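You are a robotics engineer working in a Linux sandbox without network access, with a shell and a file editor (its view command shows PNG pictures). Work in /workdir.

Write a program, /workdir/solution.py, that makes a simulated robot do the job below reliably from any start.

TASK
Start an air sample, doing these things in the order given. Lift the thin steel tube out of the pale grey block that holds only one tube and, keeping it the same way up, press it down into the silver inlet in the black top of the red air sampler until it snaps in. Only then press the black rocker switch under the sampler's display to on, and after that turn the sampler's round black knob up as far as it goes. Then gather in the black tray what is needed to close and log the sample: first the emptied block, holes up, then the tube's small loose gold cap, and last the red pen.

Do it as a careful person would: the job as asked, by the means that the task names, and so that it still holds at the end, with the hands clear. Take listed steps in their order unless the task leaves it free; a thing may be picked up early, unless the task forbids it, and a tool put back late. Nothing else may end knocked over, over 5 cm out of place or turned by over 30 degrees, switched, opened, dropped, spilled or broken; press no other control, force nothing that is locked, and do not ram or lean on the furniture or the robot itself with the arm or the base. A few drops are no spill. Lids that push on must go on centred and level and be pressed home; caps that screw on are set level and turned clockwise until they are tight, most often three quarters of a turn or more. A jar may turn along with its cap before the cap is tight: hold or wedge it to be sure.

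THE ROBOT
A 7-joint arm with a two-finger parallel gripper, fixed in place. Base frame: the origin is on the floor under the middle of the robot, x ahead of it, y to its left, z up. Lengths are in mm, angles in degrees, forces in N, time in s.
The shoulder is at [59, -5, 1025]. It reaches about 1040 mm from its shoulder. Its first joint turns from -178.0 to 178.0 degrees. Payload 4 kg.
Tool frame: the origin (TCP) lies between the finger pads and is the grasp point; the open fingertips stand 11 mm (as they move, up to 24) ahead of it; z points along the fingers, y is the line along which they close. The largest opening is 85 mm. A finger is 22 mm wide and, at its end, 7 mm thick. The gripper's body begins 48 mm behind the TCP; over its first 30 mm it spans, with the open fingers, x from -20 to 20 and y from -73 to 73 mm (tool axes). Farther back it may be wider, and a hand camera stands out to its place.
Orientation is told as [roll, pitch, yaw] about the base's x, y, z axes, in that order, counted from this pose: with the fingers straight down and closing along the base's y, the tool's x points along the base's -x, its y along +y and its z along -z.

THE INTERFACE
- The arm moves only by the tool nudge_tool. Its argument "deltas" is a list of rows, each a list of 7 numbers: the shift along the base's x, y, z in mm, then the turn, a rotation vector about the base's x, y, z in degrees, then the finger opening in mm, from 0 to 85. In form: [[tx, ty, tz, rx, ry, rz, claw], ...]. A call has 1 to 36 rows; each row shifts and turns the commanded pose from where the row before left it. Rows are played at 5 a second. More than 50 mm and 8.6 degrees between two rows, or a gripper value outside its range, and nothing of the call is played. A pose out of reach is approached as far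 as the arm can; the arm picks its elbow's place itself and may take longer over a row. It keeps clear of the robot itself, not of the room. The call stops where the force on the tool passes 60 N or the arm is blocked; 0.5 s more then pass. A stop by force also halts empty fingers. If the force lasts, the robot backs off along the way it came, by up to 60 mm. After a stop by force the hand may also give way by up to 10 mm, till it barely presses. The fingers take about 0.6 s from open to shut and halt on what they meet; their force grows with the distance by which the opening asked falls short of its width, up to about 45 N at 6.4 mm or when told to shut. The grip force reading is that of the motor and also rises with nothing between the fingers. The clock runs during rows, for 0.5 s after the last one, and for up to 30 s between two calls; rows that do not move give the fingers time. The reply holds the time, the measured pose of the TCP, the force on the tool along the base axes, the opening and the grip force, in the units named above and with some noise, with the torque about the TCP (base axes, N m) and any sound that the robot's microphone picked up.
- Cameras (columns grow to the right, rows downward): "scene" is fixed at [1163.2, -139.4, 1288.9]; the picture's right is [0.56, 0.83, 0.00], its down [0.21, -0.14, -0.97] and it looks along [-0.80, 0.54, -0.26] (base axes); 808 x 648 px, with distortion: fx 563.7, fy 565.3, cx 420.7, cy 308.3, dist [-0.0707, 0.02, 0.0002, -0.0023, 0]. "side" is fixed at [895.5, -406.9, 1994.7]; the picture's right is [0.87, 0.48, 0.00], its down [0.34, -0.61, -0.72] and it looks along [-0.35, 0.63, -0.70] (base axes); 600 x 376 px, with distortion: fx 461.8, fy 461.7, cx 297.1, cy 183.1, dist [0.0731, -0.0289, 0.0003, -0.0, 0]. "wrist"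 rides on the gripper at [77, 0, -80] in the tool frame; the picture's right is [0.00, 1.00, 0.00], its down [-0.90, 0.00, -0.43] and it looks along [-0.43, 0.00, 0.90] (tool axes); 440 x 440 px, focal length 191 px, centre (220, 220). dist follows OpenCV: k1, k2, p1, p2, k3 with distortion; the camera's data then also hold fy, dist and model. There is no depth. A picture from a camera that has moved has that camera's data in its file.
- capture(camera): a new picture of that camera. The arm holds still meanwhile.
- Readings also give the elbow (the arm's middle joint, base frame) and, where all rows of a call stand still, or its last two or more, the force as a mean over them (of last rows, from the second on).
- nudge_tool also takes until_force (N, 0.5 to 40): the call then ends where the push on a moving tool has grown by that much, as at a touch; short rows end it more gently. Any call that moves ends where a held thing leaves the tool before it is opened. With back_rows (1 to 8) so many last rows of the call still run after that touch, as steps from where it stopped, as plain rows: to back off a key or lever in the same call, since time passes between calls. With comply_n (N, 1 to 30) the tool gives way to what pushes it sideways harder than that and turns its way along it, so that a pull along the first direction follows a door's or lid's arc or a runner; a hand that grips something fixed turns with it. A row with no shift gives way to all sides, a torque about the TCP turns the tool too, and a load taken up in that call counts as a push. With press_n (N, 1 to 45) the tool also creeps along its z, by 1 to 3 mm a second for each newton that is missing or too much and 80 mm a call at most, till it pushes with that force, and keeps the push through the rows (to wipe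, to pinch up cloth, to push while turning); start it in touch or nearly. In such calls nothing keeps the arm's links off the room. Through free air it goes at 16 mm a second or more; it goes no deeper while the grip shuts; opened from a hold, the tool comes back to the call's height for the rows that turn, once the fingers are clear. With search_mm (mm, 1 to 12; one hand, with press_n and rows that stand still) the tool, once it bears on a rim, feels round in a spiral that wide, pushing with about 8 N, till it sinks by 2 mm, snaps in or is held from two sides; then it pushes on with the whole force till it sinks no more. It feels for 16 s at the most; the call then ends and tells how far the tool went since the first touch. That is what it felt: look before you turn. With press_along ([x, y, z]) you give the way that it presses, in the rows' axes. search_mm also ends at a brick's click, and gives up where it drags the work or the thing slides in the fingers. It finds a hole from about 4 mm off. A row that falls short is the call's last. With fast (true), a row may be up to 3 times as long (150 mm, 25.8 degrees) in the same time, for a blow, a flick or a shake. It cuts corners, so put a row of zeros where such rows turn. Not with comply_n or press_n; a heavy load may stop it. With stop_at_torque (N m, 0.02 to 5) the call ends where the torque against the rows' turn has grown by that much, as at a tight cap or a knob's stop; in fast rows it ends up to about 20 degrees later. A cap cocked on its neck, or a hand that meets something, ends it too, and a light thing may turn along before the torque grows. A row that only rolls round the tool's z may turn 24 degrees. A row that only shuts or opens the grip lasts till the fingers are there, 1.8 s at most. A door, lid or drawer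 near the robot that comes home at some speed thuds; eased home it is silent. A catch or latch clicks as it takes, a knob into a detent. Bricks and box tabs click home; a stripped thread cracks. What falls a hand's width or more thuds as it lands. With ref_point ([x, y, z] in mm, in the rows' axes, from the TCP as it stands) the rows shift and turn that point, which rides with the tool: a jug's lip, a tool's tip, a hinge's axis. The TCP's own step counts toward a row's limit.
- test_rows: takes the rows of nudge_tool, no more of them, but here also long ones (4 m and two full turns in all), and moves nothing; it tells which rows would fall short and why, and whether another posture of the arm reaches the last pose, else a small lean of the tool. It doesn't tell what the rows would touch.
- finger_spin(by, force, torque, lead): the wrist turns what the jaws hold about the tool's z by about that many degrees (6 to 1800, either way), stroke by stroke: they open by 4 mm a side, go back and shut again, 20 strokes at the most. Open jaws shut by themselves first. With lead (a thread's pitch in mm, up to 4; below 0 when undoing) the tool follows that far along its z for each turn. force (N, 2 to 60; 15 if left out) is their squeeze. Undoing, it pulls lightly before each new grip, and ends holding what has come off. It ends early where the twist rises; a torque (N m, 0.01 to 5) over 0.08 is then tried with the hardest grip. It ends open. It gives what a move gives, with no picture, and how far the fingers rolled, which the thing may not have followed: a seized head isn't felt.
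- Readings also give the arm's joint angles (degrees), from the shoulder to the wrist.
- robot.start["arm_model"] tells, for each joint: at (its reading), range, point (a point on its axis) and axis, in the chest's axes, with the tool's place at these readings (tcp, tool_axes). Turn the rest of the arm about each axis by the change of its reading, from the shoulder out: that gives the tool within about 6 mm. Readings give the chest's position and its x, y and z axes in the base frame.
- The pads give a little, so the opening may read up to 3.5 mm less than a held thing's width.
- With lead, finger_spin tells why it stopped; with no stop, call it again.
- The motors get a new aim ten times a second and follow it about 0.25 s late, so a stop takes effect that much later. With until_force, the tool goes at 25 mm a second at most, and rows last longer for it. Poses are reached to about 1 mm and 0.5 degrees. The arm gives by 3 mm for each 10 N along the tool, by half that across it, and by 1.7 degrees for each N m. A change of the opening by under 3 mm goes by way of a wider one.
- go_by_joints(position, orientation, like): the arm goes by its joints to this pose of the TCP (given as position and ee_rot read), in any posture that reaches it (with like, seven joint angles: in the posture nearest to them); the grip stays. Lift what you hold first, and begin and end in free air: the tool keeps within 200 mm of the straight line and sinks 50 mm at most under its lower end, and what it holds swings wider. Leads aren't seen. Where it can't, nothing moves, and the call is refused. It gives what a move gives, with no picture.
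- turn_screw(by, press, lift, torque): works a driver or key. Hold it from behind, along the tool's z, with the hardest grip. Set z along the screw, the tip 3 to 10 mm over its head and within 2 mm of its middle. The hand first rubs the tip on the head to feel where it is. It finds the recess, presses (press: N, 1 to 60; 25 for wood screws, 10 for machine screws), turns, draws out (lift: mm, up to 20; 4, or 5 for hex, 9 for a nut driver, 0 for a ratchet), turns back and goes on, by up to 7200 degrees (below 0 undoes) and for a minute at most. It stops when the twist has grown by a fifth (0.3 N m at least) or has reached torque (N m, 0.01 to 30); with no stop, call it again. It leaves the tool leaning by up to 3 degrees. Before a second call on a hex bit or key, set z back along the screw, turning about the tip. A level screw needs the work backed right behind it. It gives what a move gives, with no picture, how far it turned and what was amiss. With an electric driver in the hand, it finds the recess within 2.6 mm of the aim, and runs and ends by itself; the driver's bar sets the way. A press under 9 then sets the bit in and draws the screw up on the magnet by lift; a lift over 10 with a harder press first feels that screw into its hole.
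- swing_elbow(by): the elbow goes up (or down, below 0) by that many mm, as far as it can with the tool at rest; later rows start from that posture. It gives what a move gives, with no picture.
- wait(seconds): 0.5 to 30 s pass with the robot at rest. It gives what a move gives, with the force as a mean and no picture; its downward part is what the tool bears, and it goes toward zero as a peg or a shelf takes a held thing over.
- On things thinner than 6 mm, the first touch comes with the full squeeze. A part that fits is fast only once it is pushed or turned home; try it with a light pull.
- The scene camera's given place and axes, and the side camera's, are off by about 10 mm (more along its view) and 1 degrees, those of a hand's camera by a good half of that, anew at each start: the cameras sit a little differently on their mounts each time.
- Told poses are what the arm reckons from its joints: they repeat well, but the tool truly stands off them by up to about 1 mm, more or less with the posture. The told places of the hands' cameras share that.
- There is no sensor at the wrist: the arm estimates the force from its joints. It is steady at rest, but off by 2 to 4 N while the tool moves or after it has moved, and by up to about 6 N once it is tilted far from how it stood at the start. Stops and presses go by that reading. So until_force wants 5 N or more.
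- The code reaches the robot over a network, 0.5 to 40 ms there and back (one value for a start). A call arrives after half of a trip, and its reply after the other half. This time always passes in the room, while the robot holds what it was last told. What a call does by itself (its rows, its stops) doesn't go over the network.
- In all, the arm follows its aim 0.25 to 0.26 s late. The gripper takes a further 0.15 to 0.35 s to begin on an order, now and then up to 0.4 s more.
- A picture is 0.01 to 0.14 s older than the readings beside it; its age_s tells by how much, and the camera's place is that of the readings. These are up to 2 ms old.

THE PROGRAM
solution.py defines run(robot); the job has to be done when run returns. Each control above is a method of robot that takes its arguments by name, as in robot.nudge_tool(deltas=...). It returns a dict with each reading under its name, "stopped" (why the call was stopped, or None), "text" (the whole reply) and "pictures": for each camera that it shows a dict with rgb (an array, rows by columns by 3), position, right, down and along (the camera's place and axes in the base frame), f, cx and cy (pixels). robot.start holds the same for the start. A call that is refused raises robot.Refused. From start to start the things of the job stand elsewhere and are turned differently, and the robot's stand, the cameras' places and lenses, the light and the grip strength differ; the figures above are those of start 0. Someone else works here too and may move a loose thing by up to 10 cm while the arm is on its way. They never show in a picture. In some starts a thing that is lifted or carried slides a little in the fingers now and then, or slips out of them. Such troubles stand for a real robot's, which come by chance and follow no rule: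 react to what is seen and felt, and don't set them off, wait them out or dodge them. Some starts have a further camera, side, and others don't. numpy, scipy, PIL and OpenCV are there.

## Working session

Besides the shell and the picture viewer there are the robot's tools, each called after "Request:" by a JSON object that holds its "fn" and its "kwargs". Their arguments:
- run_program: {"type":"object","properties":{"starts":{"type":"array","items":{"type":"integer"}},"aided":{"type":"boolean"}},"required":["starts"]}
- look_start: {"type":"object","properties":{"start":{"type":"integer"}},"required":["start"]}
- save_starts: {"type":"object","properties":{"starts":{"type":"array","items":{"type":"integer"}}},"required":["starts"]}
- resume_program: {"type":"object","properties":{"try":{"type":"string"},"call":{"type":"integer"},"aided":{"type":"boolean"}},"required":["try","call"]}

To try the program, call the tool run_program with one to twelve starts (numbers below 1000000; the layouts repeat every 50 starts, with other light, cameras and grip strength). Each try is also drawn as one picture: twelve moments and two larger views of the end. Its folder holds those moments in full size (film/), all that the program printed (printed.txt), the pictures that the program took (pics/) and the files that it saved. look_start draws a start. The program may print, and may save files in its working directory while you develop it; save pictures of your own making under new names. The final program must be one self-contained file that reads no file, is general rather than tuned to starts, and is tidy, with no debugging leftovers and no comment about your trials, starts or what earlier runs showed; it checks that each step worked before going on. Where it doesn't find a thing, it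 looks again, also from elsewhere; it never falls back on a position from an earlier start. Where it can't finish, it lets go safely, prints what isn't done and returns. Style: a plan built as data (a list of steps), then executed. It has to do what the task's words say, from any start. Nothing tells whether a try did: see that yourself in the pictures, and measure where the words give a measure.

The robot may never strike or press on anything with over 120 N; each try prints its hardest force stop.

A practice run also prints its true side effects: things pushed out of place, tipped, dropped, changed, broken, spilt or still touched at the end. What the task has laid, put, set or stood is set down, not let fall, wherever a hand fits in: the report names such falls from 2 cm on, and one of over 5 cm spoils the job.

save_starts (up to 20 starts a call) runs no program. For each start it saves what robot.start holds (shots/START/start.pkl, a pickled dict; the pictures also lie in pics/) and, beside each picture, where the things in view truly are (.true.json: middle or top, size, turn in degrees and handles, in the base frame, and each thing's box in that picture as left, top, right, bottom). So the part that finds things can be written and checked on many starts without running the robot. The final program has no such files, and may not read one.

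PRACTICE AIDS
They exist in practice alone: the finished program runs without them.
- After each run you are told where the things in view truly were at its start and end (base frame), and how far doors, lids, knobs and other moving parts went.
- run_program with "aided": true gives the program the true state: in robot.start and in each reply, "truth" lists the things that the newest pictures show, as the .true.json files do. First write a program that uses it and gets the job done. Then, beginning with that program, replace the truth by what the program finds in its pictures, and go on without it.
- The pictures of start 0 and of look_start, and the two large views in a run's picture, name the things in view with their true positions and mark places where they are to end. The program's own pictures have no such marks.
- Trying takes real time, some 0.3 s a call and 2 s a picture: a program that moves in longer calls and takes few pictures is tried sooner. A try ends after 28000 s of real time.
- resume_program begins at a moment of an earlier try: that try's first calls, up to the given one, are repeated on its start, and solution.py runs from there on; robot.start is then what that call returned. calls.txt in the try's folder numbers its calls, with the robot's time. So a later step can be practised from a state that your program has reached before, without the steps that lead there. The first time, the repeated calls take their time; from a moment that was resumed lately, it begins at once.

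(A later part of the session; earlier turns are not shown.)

```bash
cd /workdir && cat parts/00_head.py parts/40_room.py parts/50_arm.py
```

```text
"""Start an air sample, then gather the block, the cap and the pen in the tray.

Lengths are in mm, angles in degrees, forces in N. A pose of a thing is (x, y, z, yaw) in the base frame.
Everything is found with the wrist camera, whose mount is calibrated at the beginning of the job.
"""
import functools
import itertools
import re
from collections import namedtuple

import cv2
import numpy as np
from scipy.ndimage import map_coordinates
from scipy.optimize import least_squares
from scipy.spatial.transform import Rotation


class Trouble(Exception):
    """A step did not go as it should."""


class NoWay(Trouble):
    """The arm can't get at a thing."""


# ---------------------------------------------------------------- keeping clear

SHOULDER = np.array([60.0, 0.0, 1025.0])
UPPER_ARM, FOREARM, HAND = 420.8, 314.3, 309.4
LEGS, FOOT_RADIUS = (80, 200, 320), 90.0

# part: (the thing it belongs to, upright prisms as (x, y, half x, half y, corner radius, bottom, top) in its frame)
SOLIDS = {
    "stand": ("robot", [(60, 0, 60, 60, 60, 700, 1075), (-58, 160, 30, 30, 30, 700, 1500), (-13, 177, 55, 95, 20, 1495, 1570)]),
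    "body": ("sampler", [(0, 0, 99.2, 70.5, 24, 98, SAMPLER_HEIGHT)]),
    "knob": ("sampler", [(40, -78, 17, 9, 0, 157, 191)]),
    "rocker": ("sampler", [(-50, -76, 12, 8, 0, 154, 194)]),
    "legs": ("sampler", [(*heading(leg)[:2] * radius, 12, 12, 12, 82 - radius, 106 - radius) for leg in LEGS for radius in (90, 68, 46)]),
    "seated tube": ("sampler", [(0, 0, 6, 6, 6, SAMPLER_HEIGHT, INLET[2] + TUBE_LENGTH)]),
    "tube": ("block", [(HOLES[0], 0, 6, 6, 6, 6, 101)]),
    "standing tube": ("standing tube", [(0, 0, 6, 6, 6, 0, 95)]),
    "lying tube": ("lying tube", [(0, 0, 48, 5, 0, 0, 10)]),
    "block": ("block", [(0, 0, 65, 21, 0, 0, 30)]),
    "tipped block": ("tipped block", [(0, 0, 65, 15, 0, 0, 42)]),
    "upturned block": ("upturned block", [(0, 0, 65, 21, 0, 0, 30)]),
    "cap": ("cap", [(0, 0, 6.5, 6.5, 6.5, 0, 12)]),
    "pen": ("pen", [(21.6, 0, 71, 6, 0, 0, 10)]),
    "tray": ("tray", [(0, side * 90, 128, 3, 0, 0, 50) for side in (-1, 1)] + [(side * 125, 0, 3, 93, 0, 0, 50) for side in (-1, 1)]),
}
# Above each height over the bench, how far from the robot the room is taken to be free; the last three hold only
# once the sampler has been found.
HEADROOM = [(0, 470), (380, 790), (0, 630), (70, 680), (110, 745)]
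# How far to each side of the line from the robot to a thing the bench is taken to be free of other tall things.
ELBOW_ROOM = {"sampler": 300, "tray": 190, "cap": 160, "pen": 160, **dict.fromkeys(BLOCKS, 260), **dict.fromkeys(STRAY_TUBES, 200)}

# A piece of a planned path: tool poses, the fingers' opening, the least clearance, the parts that may be
# touched, and points (tool frame) of what is held.
Stretch = namedtuple("Stretch", "poses opening margin touching load", defaults=(2.0, (), ()))
TRANSIT = 18.0


def box_points(box, spacing):
    """Points along the twelve edges of a box."""
    lines = [np.linspace(low, high, int(abs(high - low) / spacing) + 2) for low, high in np.transpose(box)]
    points = np.array(list(itertools.product(*lines)))
    return points[(np.isclose(points, box[0]) | np.isclose(points, box[1])).sum(1) >= 2]


def box_of(name):
    x, y, half_x, half_y, _, bottom, top = SOLIDS[name][1][0]
    return np.array([[x - half_x, y - half_y, bottom], [x + half_x, y + half_y, top]])


@functools.lru_cache(maxsize=None)
def hand_spheres(opening):
    """Spheres (x, y, z, radius) in the tool frame that stand for the hand, from the fingertips to the wrist."""
    faces = [face for part in finger_parts(opening)[:4] for face in (*part, part.mean(0))]
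    fingers = [[*point, 0] for face in faces for point in outline(face, 10, 0)[:, 0]]
    fittings = [[[-53, -16, -126], [-30, 16, -88]], [[62, -15, -122], [97, 15, -78]], [[30, -45, -170], [78, 45, -142]]]
    camera = [[*point, 3] for box in fittings for point in box_points(box, 22)]
    return np.unique(fingers + camera + [[0, 0, z, 42] for z in range(-105, -290, -23)] + [[0, 0, -HAND, 64]], axis=0)


def elbow_place(wrist, swivel):
    """Where the elbow is for a place of the wrist, swung by an angle from its highest place."""
    distance = np.linalg.norm(wrist - SHOULDER, axis=-1, keepdims=True)
    out = (wrist - SHOULDER) / distance
    along = (UPPER_ARM ** 2 - FOREARM ** 2 + distance ** 2) / (2 * distance)
    up = unit(Z - out * out[..., 2:])
    aside = up * np.cos(np.radians(swivel)) + np.cross(out, up) * np.sin(np.radians(swivel))
    return SHOULDER + out * along + aside * np.sqrt(np.maximum(UPPER_ARM ** 2 - along ** 2, 1))


def ease(tool):
    """How far within the arm's reach tool poses are: 0 at the limit, 1 with room to spare."""
    wrist = tool.backed(HAND).at
    distance = np.linalg.norm(wrist - SHOULDER, axis=-1)
    straight = np.max([np.sum(unit(wrist - elbow_place(wrist, swivel)) * tool.axes[..., 2], -1) for swivel in (-35, 0, 35)], 0)
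    bend = np.degrees(np.arccos(np.clip(straight, -1, 1)))
    return np.minimum(np.min([(726 - distance) / 80, (distance - 255) / 60, (113 - bend) / 25], 0), 1)


class Room:
    """The poses of the things as last seen, and the free space between them."""

    def __init__(self, things=(), absent=()):
        self.things, self.absent = dict(things, robot=np.zeros(4)), absent

    def having(self, name, pose):
        """The room as it would be with a thing at another pose."""
        return Room({**self.things, name: pose}, self.absent)

    def free_space(self, points):
        """How deep points lie in the space near the robot, on the way to a thing of the job or high above the bench."""
        xs, ys, heights = np.moveaxis(points - at_height(SHOULDER, BENCH), -1, 0)
        radii = np.hypot(xs, ys)
        depths = [np.minimum(heights - height, radius - radii) for height, radius in HEADROOM[:5 if "sampler" in self.things else 2]]
        for name in self.things.keys() & ELBOW_ROOM:
            line = flat(self.things[name][:3] - SHOULDER)
            along = unit(line)
            reached = np.clip(xs * along[0] + ys * along[1], 0, line @ along - ELBOW_ROOM[name] / 5)
            depths.append(ELBOW_ROOM[name] - np.hypot(xs - reached * along[0], ys - reached * along[1]))
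        return np.minimum(np.max(depths, 0), heights)

    def clearance(self, points, radii, touching=()):
        """The least gap between spheres and the room, for each set of them."""
        gaps = self.free_space(points)
        for part, (owner, prisms) in SOLIDS.items():
            if owner not in self.things or part in touching or part in self.absent:
                continue
            inside = local(points, self.things[owner])
            reach = max(np.hypot(x, y) + np.hypot(half_x, half_y) for x, y, half_x, half_y, *_ in prisms) + 30 + radii
            near = (np.hypot(inside[..., 0], inside[..., 1]) < reach) & (inside[..., 2] < max(p[-1] for p in prisms) + 30 + radii)
            xs, ys, zs = inside[near].T
            for x, y, half_x, half_y, corner, bottom, top in prisms:
                dx, dy = np.abs(xs - x) - half_x + corner, np.abs(ys - y) - half_y + corner
                level = np.hypot(np.maximum(dx, 0), np.maximum(dy, 0)) + np.minimum(np.maximum(dx, dy), 0) - corner
                upright = np.maximum(bottom - zs, zs - top)
                gap = np.hypot(np.maximum(level, 0), np.maximum(upright, 0)) + np.minimum(np.maximum(level, upright), 0)
                gaps[near] = np.minimum(gaps[near], gap)
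        return (gaps - radii).min(-1)

    def hand_gaps(self, tool, stretch):
        spheres = hand_spheres(round(stretch.opening))
        if len(stretch.load):
            spheres = np.vstack([spheres, np.column_stack([stretch.load, np.zeros(len(stretch.load))])])
        return self.clearance(tool.carries(spheres[:, :3]), spheres[:, 3], stretch.touching)

    def admits(self, start, stretches):
        """A quick test of a path with the hand alone."""
        paths = []
        for stretch in stretches:
            paths.append(glide([start, *stretch.poses], 20, 8))
            start = stretch.poses[-1]
        return (all(ease(path).min() > 0 for path in paths)
                and all(roomy(self.hand_gaps(path, stretch), stretch.margin) for path, stretch in zip(paths, stretches)))


def roomy(gaps, margin):
    """Whether a path keeps its margin; it may begin and end closer to things, if it gets clear of them."""
    ramp = 1.5 * np.arange(len(gaps)) - 1
    wanted = np.min([np.full(len(gaps), margin), gaps[0] + ramp, max(gaps[-1], min(margin, 6) + 1) + ramp[::-1]], 0)
    return bool(np.all(gaps >= wanted))


# ---------------------------------------------------------------- the arm

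class Chain:
    """The arm's kinematics, to rehearse moves before they are made."""

    def __init__(self, start):
        model, chest = start["arm_model"], np.array(start["chest position"])
        self.rest, self.limits = np.array(model["at"]), np.array(model["range"]) + [3, -3]
        self.pivots, self.hinges = np.array(model["point"]) + chest, unit(model["axis"])
        self.tool = Tool(np.array(model["tcp"]) + chest, Rotation.from_matrix(np.transpose(model["tool_axes"])).as_matrix())
        self.cross = np.cross(np.eye(3), self.hinges[:, None])

    def forward(self, joints):
        """The tool's pose, and the joints' pivots and hinges, for one posture or a stack of them."""
        angles = np.radians(joints - self.rest)[..., None, None]
        steps = np.eye(3) + np.sin(angles) * self.cross + (1 - np.cos(angles)) * (self.cross @ self.cross)
        links = np.diff(np.vstack([self.pivots, self.tool.at]), axis=0)
        turned = np.stack(list(itertools.accumulate(np.moveaxis(steps, -3, 0), np.matmul)), -3)
        spans = (turned @ links[..., None])[..., 0]
        ends = self.pivots[0] + np.cumsum(spans, -2)
        return Tool(ends[..., -1, :], turned[..., -1, :, :] @ self.tool.axes), ends - spans, (turned @ self.hinges[..., None])[..., 0]

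    def follow(self, joints, path, rounds=2):
        """The postures along a stack of tool poses, with the least joint motion, or None where the arm can't follow."""
        postures = []
        for at, axes in zip(*path):
            before = joints
            for _ in range(rounds):
                tool, pivots, hinges = self.forward(joints)
                error = np.r_[(at - tool.at) / 1000, np.cross(tool.axes.T, axes.T).sum(0) / 2]
                jacobian = np.hstack([np.cross(hinges, tool.at - pivots) / 1000, hinges])
                joints = joints + np.degrees(jacobian @ np.linalg.solve(jacobian.T @ jacobian + 1e-5 * np.eye(6), error))
            beyond = np.maximum(self.limits[:, 0] - joints, joints - self.limits[:, 1])
            nearing = np.abs(joints - self.limits.mean(1)) > np.abs(before - self.limits.mean(1)) + 0.5
            if np.abs(error).max() > 0.004 or np.abs(joints - before).max() > 15 or np.any((beyond > 3) | (beyond > 0) & nearing):
                return None
            postures.append(joints)
        return np.array(postures)

    def postures(self, tool):
        """Postures that put the tool at a pose, those with a high elbow first."""
        def variants(axes):
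            first, middle, last = Rotation.from_matrix(axes).as_euler("ZYZ", degrees=True)
            return wrap(np.array([[first, middle, last], [first + 180, -middle, last + 180]]))

        wrist = tool.backed(HAND).at
        for swivel in (0, 20, -20, 40, -40):
            elbow = elbow_place(wrist, swivel)
            upper, fore = unit(elbow - SHOULDER), unit(wrist - elbow)
            hinge = unit(np.cross(upper, fore))
            shoulder = min(variants(np.column_stack([np.cross(hinge, upper), hinge, upper])), key=lambda angles: abs(angles[2]))
            wrists = variants(np.array([np.cross(hinge, fore), hinge, fore]) @ tool.axes @ turn(Z, 180))
            for angles in sorted(wrists, key=lambda angles: abs(angles[0]) + abs(angles[2])):
                guess = np.r_[shoulder * [1, 1, -1], np.degrees(np.arccos(upper @ fore)), angles * [-1, 1, -1]]
                found = self.follow(guess, Tool(tool.at[None], tool.axes[None]), 4)
                if found is not None and self.allows(found[0]):
                    yield found[0]

    def allows(self, joints):
        return np.all((joints > self.limits[:, 0]) & (joints < self.limits[:, 1]))

    def gaps(self, room, postures, stretch):
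        """The clearance of the hand and of the links in each posture."""
        tool, pivots, _ = self.forward(postures)
        shares = np.linspace(0.45, 2, 12)[:, None]
        shoulder, elbow, wrist = (pivots[:, None, joint] for joint in (1, 3, 5))
        links = shoulder + np.minimum(shares, 1) * (elbow - shoulder) + np.maximum(shares - 1, 0) * (wrist - elbow)
        return np.minimum(room.hand_gaps(tool, stretch), room.clearance(links, 55.0))

    def rehearse(self, room, joints, stretches):
        """The posture at the end of a path, or None if the arm can't follow it or comes too close to something."""
        for stretch in stretches:
            postures = self.follow(joints, glide([self.forward(joints)[0], *stretch.poses], 14, 4))
            if postures is None or not roomy(self.gaps(room, postures, stretch), stretch.margin):
                return None
            joints = postures[-1]
        return joints

    def route(self, room, start, goal, opening, random):
        """Postures through which the joints can go straight from one posture to another, or None."""
        stretch = Stretch((), opening)

        def clear(a, b):
            return roomy(self.gaps(room, np.linspace(a, b, int(np.abs((b - a) * [3, 3, 2, 2, 1, 1, 0.5]).max() / 4) + 2), stretch), TRANSIT)

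        if clear(start, goal):
            return [goal]
        trees = [[[start]], [[goal]]]
        for side in [0, 1] * 70:
            branch = trees[side][random.integers(len(trees[side])) * random.integers(2)]
            upright = [0, -18 * np.sign(branch[-1][1]), 0, -5, 0, 0, 0]
            via = branch[-1] + random.normal(upright, [12, 12, 8, 15, 15, 20, 10])
            if not (self.allows(via) and self.gaps(room, via[None], stretch)[0] > TRANSIT and clear(branch[-1], via)):
                continue
            trees[side].append(branch + [via])
            for other in trees[1 - side][:-4:-1]:
                if clear(via, other[-1]):
                    whole = branch + [via] + other[::-1]
                    return (whole[::-1] if side else whole)[1:]
        return None


class Arm:
    """The robot's arm, with the pose that it was last told and its last readings."""

    def __init__(self, robot, room):
        self.robot, self.room, self.chain = robot, room, Chain(robot.start)
        self.random = np.random.default_rng(0)
        self.opening, self.sounds = 85.0, []
        self.note(robot.start)
        self.told = self.tool

    def note(self, reply):
        self.tool = Tool(np.array(reply["position"], float),
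                         Rotation.from_euler("xyz", reply["ee_rot"], degrees=True).as_matrix() @ FINGERS_DOWN)
        self.joints, self.width, self.stopped = np.array(reply["joint angles"], float), reply["width"], reply["stopped"]
        for line in reply["text"].splitlines():
            if line.startswith("heard"):
                self.sounds += re.findall("snap|pop|click", line)

    def rows(self, poses, step, angle):
        path = glide([self.told, *poses], step, angle)
        shifts, spins = np.diff(path.at, axis=0), twist(path.axes[:-1], path.axes[1:])
        return np.column_stack([shifts, spins, np.full(len(shifts), self.opening)]).tolist()

    def move(self, *poses, step=35, angle=7, **limits):
        """Move through poses. With a limit on force, tell whether something held the hand up."""
        rows = self.rows(poses, step, angle)
        for first in range(0, len(rows), 36):
            self.note(self.robot.nudge_tool(deltas=rows[first:first + 36], **limits))
            if self.stopped:
                break
        short = np.linalg.norm(self.tool.at - poses[-1].at) > 12 or np.linalg.norm(twist(self.tool.axes, poses[-1].axes)) > 6
        self.told = self.tool if self.stopped or short else poses[-1]
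        if limits and ("as was asked" in self.stopped if self.stopped else short):
            return True
        if self.stopped or short:
            raise Trouble(self.stopped or "the arm fell short of its goal")
        return False

    def grip(self, opening):
        """Open or shut the fingers, and return the width at which they halt."""
        self.opening = float(opening)
        self.note(self.robot.nudge_tool(deltas=[[0, 0, 0, 0, 0, 0, self.opening]] * 2))
        if self.stopped:
            self.told = self.tool
        return self.width

    def can(self, stretches, joints=None):
        return self.chain.rehearse(self.room, self.joints if joints is None else joints, stretches) is not None

    def in_reach(self, poses):
        rows = self.rows(poses, 1000, 60)
        return len(rows) > 36 or "fall short" not in self.robot.test_rows(deltas=rows)["text"]

    def swing(self, route):
        """Go by the joints through postures, in pieces so short that the way between them is known."""
        for goal in route:
            pieces = int(np.abs(goal - self.joints)[:6].max() / 30) + 1
            for joints in np.linspace(self.joints, goal, pieces + 1)[1:]:
                tool = self.chain.forward(joints)[0]
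                angles = Rotation.from_matrix(tool.axes @ FINGERS_DOWN).as_euler("xyz", degrees=True)
                try:
                    self.note(self.robot.go_by_joints(position=tool.at.tolist(), orientation=angles.tolist(), like=joints.tolist()))
                except self.robot.Refused:
                    return False
                self.told = self.tool if self.stopped else tool
                if self.stopped:
                    raise Trouble(self.stopped)
                if np.abs(self.joints - joints).max() > 20:
                    return False
        return True

    def postures_for(self, room, start, stretches):
        """Postures with the tool at a pose, from which the arm can follow a path."""
        there = Stretch((), stretches[0].opening if stretches else self.opening)
        if room.admits(start, stretches) and room.hand_gaps(start, there) > 8:
            for joints in self.chain.postures(start):
                if self.chain.gaps(room, joints[None], there)[0] > 8 and self.chain.rehearse(room, joints, stretches) is not None:
                    yield joints

    def go(self, start, stretches=()):
        """Take the empty hand to a pose, in a posture from which it can follow a path. Tell whether it got there."""
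        transit = Stretch([start], self.opening, TRANSIT)
        if self.room.admits(start, stretches) and self.can([transit, *stretches]) and self.in_reach([start]):
            self.move(start)
            if self.can(stretches):
                return True
        for joints in itertools.islice(self.postures_for(self.room, start, stretches), 3):
            route = self.chain.route(self.room, self.joints, joints, self.opening, self.random)
            if route and self.swing(route) and self.can(stretches):
                return True
        return False
```

```bash
cd /workdir && cat parts/60_ways.py
```

```text
# ---------------------------------------------------------------- ways to handle the things
#
# A way is a start pose and the stretches that follow it, worked out from the things' poses and a few choices.
# The lists of choices hold the easiest first.

Way = namedtuple("Way", "start stretches")
TUBE_GRIP = 64.0
TUBES = ("tube", "seated tube", *STRAY_TUBES)

# height: of the fingertips above the thing's underside; period: of its symmetry; spots: where along it it may be
# gripped; leans and skews: how far the hand may be turned off it, about a level and an upright axis, since it lines
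# up with the fingers; slots: its possible places in the tray, as (x, y, yaw).
Item = namedtuple("Item", "width height period spots openings leans skews slots", defaults=((0,), (0,), ()))
ITEMS = {
    "block": Item(42, 8.0, 180, (0, 25, -25), (62, 51), leans=(0, 12, -12, 22, -22),
                  slots=[(0, 32, 0), (0, -32, 0), (58, 0, 90), (-58, 0, 90)]),
    "tipped block": Item(30, 22.0, 180, (0, 25, -25), (50, 39)),
    "upturned block": Item(42, 15.0, 180, (0, 25, -25), (62, 51)),
    "cap": Item(11, 2.5, 60, (0,), (36, 22), slots=[(x, 0, yaw) for x in (90, -90, 45, -45) for yaw in (30, 0)]),
    "pen": Item(10, 2.0, 180, (14, -8, 36, -28, 56), (32, 19),
                slots=[(0, y, 0) for y in (38, -38, 55, -55)] + [(x, 0, 90) for x in (15, -15, 60, -60)]),
    "lying tube": Item(TUBE_WIDTH, 0.3, 180, (8, -15, 30), (30, 18), skews=(0, 30, -30, 55, -55),
                       slots=[(0, 0, yaw) for yaw in range(0, 180, 30)]),
}
Grip = namedtuple("Grip", "side tilt lean skew spot opening")


def ranked(cost, *options):
    return sorted(itertools.product(*options), key=lambda choice: cost(*choice))


def outward(point):
    return bearing(point[:3] - SHOULDER)


def stepped_back(tool, back, up):
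    return tool.shifted(Z * up - unit(flat(tool.axes[:, 2])) * back)


def fingertips_at(point, azimuth, tilt, opening):
    """The tool with the lowest edge of its fingertips at a point."""
    axes = aim(azimuth, tilt)
    return Tool(point + axes @ [11, 0, -fingertip(opening)], axes)


def pinch(azimuth, tilt, width, height):
    """The tool gripping a low thing that stands at the origin, with its fingertips at a height."""
    return fingertips_at(Z * height + heading(azimuth) * (19 * np.sin(np.radians(tilt)) ** 2 - 11), azimuth, tilt, width)


def on_face(tool, control, sampler):
    """A tool pose given over a control as if the sampler's face were level, in the base frame."""
    return Tool(FACE @ tool.at + control, FACE @ tool.axes).placed(sampler)


def seating(things, held, at_inlet, rise, lifted):
    """The stretches that take the tube on to the inlet, seat it and leave it; held is the tool's pose on the tube."""
    inlet = place(INLET, things["sampler"])
    seat = held.placed(np.r_[inlet, outward(inlet) + at_inlet])
    above, load = seat.shifted(Z * 35), (np.linspace(0 * Z, Z * TUBE_LENGTH, 6) - held.at) @ held.axes
    via = Tool(at_height(above.at + rise * (lifted[-1].at - above.at), above.at[2] + 10), above.axes)
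    return [Stretch([*lifted, via, above], TUBE_WIDTH, 14, TUBES, load),
            Stretch([seat], TUBE_WIDTH, 2, TUBES),
            Stretch([stepped_back(seat, 110, 25)], 40, 2, TUBES)]


def tube_way(things, tilt, at_foot, at_inlet, rise, away):
    """Grip the upright tube from the side, carry it upright and seat it."""
    foot, lift = (things["standing tube"][:3], 15) if "standing tube" in things else (place(TUBE_FOOT, things["block"]), 45)
    held = Tool(Z * TUBE_GRIP, aim(0, tilt)).backed(6)
    grasp = held.placed(np.r_[foot, outward(foot) + at_foot])
    clear = grasp.shifted(Z * (lift + 10) + heading(bearing(foot - things["sampler"][:3])) * away)
    return Way(stepped_back(grasp, 100, 30), [
        Stretch([grasp], 40, 2, TUBES),
        Stretch([grasp.shifted(Z * lift)], TUBE_WIDTH, 2, TUBES),
        *seating(things, held, at_inlet, rise, [clear, clear.shifted(Z * (60 - lift))])])


TUBE_CHOICES = ranked(lambda tilt, at_foot, at_inlet, rise, away: 2 * abs(tilt - 72) + abs(at_foot) + abs(at_inlet) + 30 * rise + away,
                      (70, 80, 60, 50), (0, 20, -20, 40, -40, 60, -60), (0, 20, -20), (0.5, 0.75, 1, 1.2), (0, 70))


def lying_tube_way(things, tilt, at_inlet, rise, away):
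    """Pinch the lying tube from above, raise it with its gold end down and seat it."""
    pose, sampler = things["lying tube"], things["sampler"]
    held = Tool(Z * TUBE_GRIP, aim(0, tilt)).backed(fingertip(TUBE_WIDTH) - 3.2 + 11 * abs(np.cos(np.radians(tilt))))
    grasp = held.turned(Y, 91, 0 * Z).shifted([-TUBE_LENGTH / 2, 0, 5]).placed(pose)
    clear = grasp.shifted(Z * 80 + heading(bearing(pose - sampler)) * away)
    turned = clear.turned(Z, wrap(outward(sampler) + at_inlet - pose[3]), clear.at).shifted(Z * 40)
    return Way(grasp.backed(105), [
        Stretch([grasp], 26, 0, TUBES),
        Stretch([grasp.shifted(Z * 70)], TUBE_WIDTH, 0, TUBES),
        *seating(things, held, at_inlet, rise, [clear, turned])])


LYING_TUBE_CHOICES = ranked(lambda tilt, at_inlet, rise, away: 3 * abs(tilt - 86) + abs(at_inlet) + 30 * rise + away / 5,
                            (86, 78, 70, 94, 102), (0, 25, -25), (0.6, 1, 1.3), (0, 80))


def nut_way(things, swing, flat_side, tilt, home):
    """Grip the nut of the inlet by two of its flats and walk the sampler round, rocking it onto one foot at a time."""
    sampler, own = things["sampler"], ["body", "seated tube"]
    azimuth, count = sampler[3] + flat_side, int(abs(swing) / 10) + 1
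    grasp = fingertips_at(place(INLET - Z * 6, sampler) + heading(azimuth) * 3, azimuth, tilt, NUT_WIDTH)
    held, walk, stride = grasp.within(sampler), [grasp], swing / count

    def pivoted(leg):
        return np.r_[place((heading(leg) - heading(leg + stride)) * FOOT_RADIUS, sampler), sampler[3] + stride]

    for _ in range(count):
        leg = min(LEGS, key=lambda leg: np.linalg.norm(pivoted(leg)[:2] - home[:2]))
        foot = place(heading(leg) * FOOT_RADIUS, sampler)
        rocked = walk[-1].turned(heading(sampler[3] + leg + 90), 2, foot)
        sampler = pivoted(leg)
        walk += [rocked, rocked.turned(Z, stride, foot), held.placed(sampler)]
    return Way(grasp.shifted(Z * 30).backed(50), [
        Stretch([grasp.shifted(Z * 10), grasp], 36, 2, own),
        Stretch(walk, 36, 2, own),
        Stretch([walk[-1].shifted(Z * 10), walk[-1].shifted(Z * 30).backed(50)], 36, 2, own)])


def nut_choices(sampler, swing, home):
    def cost(part, flat_side, tilt, _):
        return 3 * abs(swing - part) + abs(wrap(sampler[3] + flat_side + part / 2 - outward(sampler))) + abs(tilt - 55)

    return ranked(cost, {np.clip(swing, -most, most) for most in (90, 60, 30, 15)}, range(0, 360, 60), (55, 60, 48), [home])


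def rocker_way(things, azimuth, tilt, room):
    """Push the upper end of the rocker in with the shut fingertips."""
    def at_depth(height):
        edge = Y * (7 + 7 * abs(np.cos(np.radians(azimuth))))
        return on_face(fingertips_at(edge + Z * height, azimuth, tilt, 0), ROCKER, things["sampler"])

    return Way(at_depth(24 + room / 2).backed(30 + room / 2), [
        Stretch([at_depth(24)], 0, 4), Stretch([at_depth(9)], 0, 4, ["rocker"]), Stretch([at_depth(24)], 0, 4, ["rocker"])])


ROCKER_CHOICES = ranked(lambda azimuth, tilt, room: abs(azimuth + 90) / 3 + abs(tilt - 30) - room / 4,
                        range(-195, 16, 15), (15, 30, 45, 55, 63, 70, 75), (80, 10))


def knob_grip(things, azimuth, tilt):
    return on_face(pinch(azimuth, tilt, KNOB_WIDTH, 4.5 + tilt / 22), KNOB, things["sampler"])


def knob_way(things, azimuth, tilt, stroke, room):
    """Reach round the knob and go through one clockwise stroke."""
    arc = [knob_grip(things, azimuth - angle, tilt) for angle in np.linspace(0, stroke, stroke // 5 + 1)]
    out = heading(things["sampler"][3] - 90) * (10 + room / 2)
    return Way(arc[0].backed(45 + room / 4).shifted(out), [Stretch([arc[0].backed(30), arc[0]], 48, 2, ["knob"]), Stretch(arc, 48, 2, ["knob"])])


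KNOB_CHOICES = ranked(lambda azimuth, tilt, stroke, room: tilt / 3 - stroke - room / 4,
                      range(-180, 180, 12), (0, 20, 40, 55, 65, 72, 78, 84), (95, 64, 38, 24), (80, 0))


def in_slot(tray, name, slot, end):
    yaw = tray[3] + slot[2] + end
    return np.r_[place([*slot[:2], TRAY_FLOOR], tray) - heading(yaw) * box_of(name)[:, 0].mean(), yaw]


def lies_in(tray, name, pose):
    return np.all(np.abs(local(place(corners_of(box_of(name)), pose), tray)[:, :2]) < TRAY_HALF)


def holding(name, grip):
    """The tool's pose in the frame of a thing that it holds."""
    return pinch(grip.side, grip.tilt, ITEMS[name].width, ITEMS[name].height).shifted(X * grip.spot)


def pick_way(things, name, grip):
    """Grip a thing from above and lift it."""
    item = ITEMS[name]
    grasp = holding(name, grip).turned(heading(grip.side), grip.lean, Z * 15).turned(Z, grip.skew, X * grip.spot)
    grasp = grasp.shifted(Z * 0.4 * abs(grip.lean)).placed(things[name])
    return Way(grasp.backed(105), [
        Stretch([grasp], grip.opening + 0.6 * abs(grip.skew), min(1.5 - item.height * 0.1, item.height - 0.5)),
        Stretch([grasp.shifted(Z * (72 + abs(grip.lean) / 2))], item.width, 1, [name])])


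def grips_for(room, name, worst=np.inf):
    """The grips, up to some awkwardness, for which there is room round a thing."""
    item = ITEMS[name]
    options = itertools.product(range(0, 360, item.period), (0, 18, 36, 50), item.leans, item.skews, item.spots, item.openings)
    grips = [grip for grip in itertools.starmap(Grip, options) if awkwardness(name, grip) <= worst]
    return [grip for grip in grips if room.admits(*pick_way(room.things, name, grip))]


def awkwardness(name, grip):
    item = ITEMS[name]
    return grip.tilt + 4 * abs(grip.lean) + 2 * abs(grip.skew) + abs(grip.spot - item.spots[0]) + 2 * (item.openings[0] - grip.opening)


def carry_way(things, name, grip, hover, release, pull, dip=0):
    """Pick a thing up, carry it, bent toward the robot by pull and lower by dip away from the tray, and let go of it."""
    start, (reach, lift) = pick_way(things, name, grip)
    held, width = holding(name, grip), ITEMS[name].width
    load, lifted = (box_points(box_of(name), 12) - held.at) @ held.axes, lift.poses[-1]
    via = lifted.shifted((0.3 - pull / 700) * (hover[0].at - lifted.at) - heading(outward(things[name])) * pull)
    path = glide([lifted, via, hover[0]], 29, 6.9)
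    beside_tray = (np.abs(local(path.carries(load), things["tray"])[..., :2]) - TRAY_HALF).max(-1).min(-1)
    lifted, *onward = map(Tool, path.at - np.outer(np.clip(beside_tray - 35, 0, dip), Z), path.axes)
    return Way(start, [
        reach,
        lift._replace(poses=[lifted]),
        Stretch([*onward, *hover[1:]], width, 12, [name], load),
        Stretch([release], width + 14, 3, [name], load + Z @ release.axes * 2),
        Stretch([release.backed(110)], width + 14, 3, [name])])


def gather_way(things, name, grip, slot, end, pull, dip):
    release = holding(name, grip).placed(in_slot(things["tray"], name, slot, end))
    return carry_way(things, name, grip, [release.shifted(Z * 70)], release, pull, dip)


def gather_choices(room, name):
    """The choices for a thing, by how little the hand leans and turns."""
    item, pose, tray = ITEMS[name], room.things[name], room.things["tray"]

    def cost(_, grip, slot, end, pull, dip):
        first, last = pose[3] + grip.side, tray[3] + slot[2] + end + grip.side
        turning = abs(wrap(first - outward(pose))) + abs(wrap(last - outward(tray))) + abs(wrap(last - first))
        return turning / 8 + awkwardness(name, grip) + pull / 4 + 2 * item.slots.index(slot) - dip / 3

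    return ranked(cost, [name], grips_for(room, name), item.slots, range(0, 360, item.period), (0, 70, 140, 210), (44, 0))


def roll_way(things, name, grip, home, spin, pull):
    """Stand the tumbled block on a long edge, past its balance, so that it rolls a quarter turn onto its old place."""
    (_, half, top), yaw = box_of(name)[1], home[3] + spin
    edge = home[:3] - heading(yaw + 90) * top / 2
    level = holding(name, grip).placed(np.r_[edge - heading(yaw + 90) * half, yaw])
    release = level.turned(heading(yaw), -bearing([top / 2, half]) - 11, edge).shifted(Z * (half - 13))
    return carry_way(things, name, grip, [level.shifted(Z * 70), release.shifted(Z * 45)], release, pull)


def roll_choices(room, name, home):
    def cost(_, grip, __, spin, pull):
        return awkwardness(name, grip) + abs(wrap(spin, 180)) + abs(wrap(home[3] + spin - 90 - outward(home))) / 2 + pull / 4

    return ranked(cost, [name], grips_for(room, name), [home], range(0, 360, 20), (0, 100))


def drag_way(things, name, shift, side, tilt, lean):
    """Rest the shut fingertips on top of a thing and draw it along."""
    top, pose = Z * box_of(name)[1, 2], things[name]
    touch = fingertips_at(top - heading(side) * 11 * (tilt == 0), side, tilt, 0).turned(heading(side), lean, top).placed(pose)
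    load = (place(box_points(box_of(name), 5) + 3 * Z, pose) - touch.at) @ touch.axes
    return Way(touch.backed(105), [
        Stretch([touch], 0, 0.5, [name]),
        Stretch([touch.shifted(shift)], 0, 0.5, [name], load),
        Stretch([touch.shifted(shift).backed(60)], 0, 0.5, [name])])


def drag_choices(room, name):
    """The choices that draw a thing to where there is room for an easy grip."""
    pose = room.things[name]
    shifts = [heading(outward(pose) + aside) * length for length in (35, 70) for aside in (0, 45, -45, 90, -90, 135, -135, 180)]
    hands = ranked(lambda side, tilt, lean: tilt + 2 * abs(lean) + abs(wrap(pose[3] + side - outward(pose))) / 8,
                   range(0, 360, 90), (0, 18, 36), (0, 20, -20, 35, -35))
    return ((name, shift, *hand) for shift in shifts if grips_for(room.having(name, pose + [*shift, 0]), name, 18) for hand in hands)


def survey_poses(stations):
    return [Tool(at_height(SHOULDER + heading(azimuth) * radius, z), aim(azimuth, tilt)) for azimuth, radius, z, tilt in stations]


SURVEYS = [survey_poses([(-5, 330, 1280, 32), (35, 330, 1280, 32), (70, 330, 1280, 32),
                         (75, 420, 1280, 58), (40, 420, 1280, 58), (5, 420, 1280, 58)]),
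           survey_poses([(-40, 400, 1200, 40), (-5, 400, 1130, 45), (25, 400, 1130, 45), (55, 400, 1130, 45),
                         (85, 430, 1200, 55), (105, 430, 1280, 50)])]


def lookouts(name, pose):
    """Tool poses from which a thing and its surroundings show, from different sides."""
    if name == "sampler":
        height, stations = 200, [(35, 65, 300), (-35, 65, 300), (15, 50, 330), (-15, 50, 330), (50, 70, 260), (-50, 70, 260)]
    elif name == "inlet":
        height, stations = INLET[2], [(25, 55, 110), (-25, 55, 110), (0, 65, 130), (40, 65, 130), (-40, 65, 130)]
    else:
        height, stations = 0, [(25, 35, 230), (-25, 35, 230), (0, 15, 200), (50, 45, 200), (-50, 45, 200), (0, 50, 280)]
    return [Tool(pose[:3] + Z * height, aim(outward(pose) + aside, tilt)).backed(distance) for aside, tilt, distance in stations]
```

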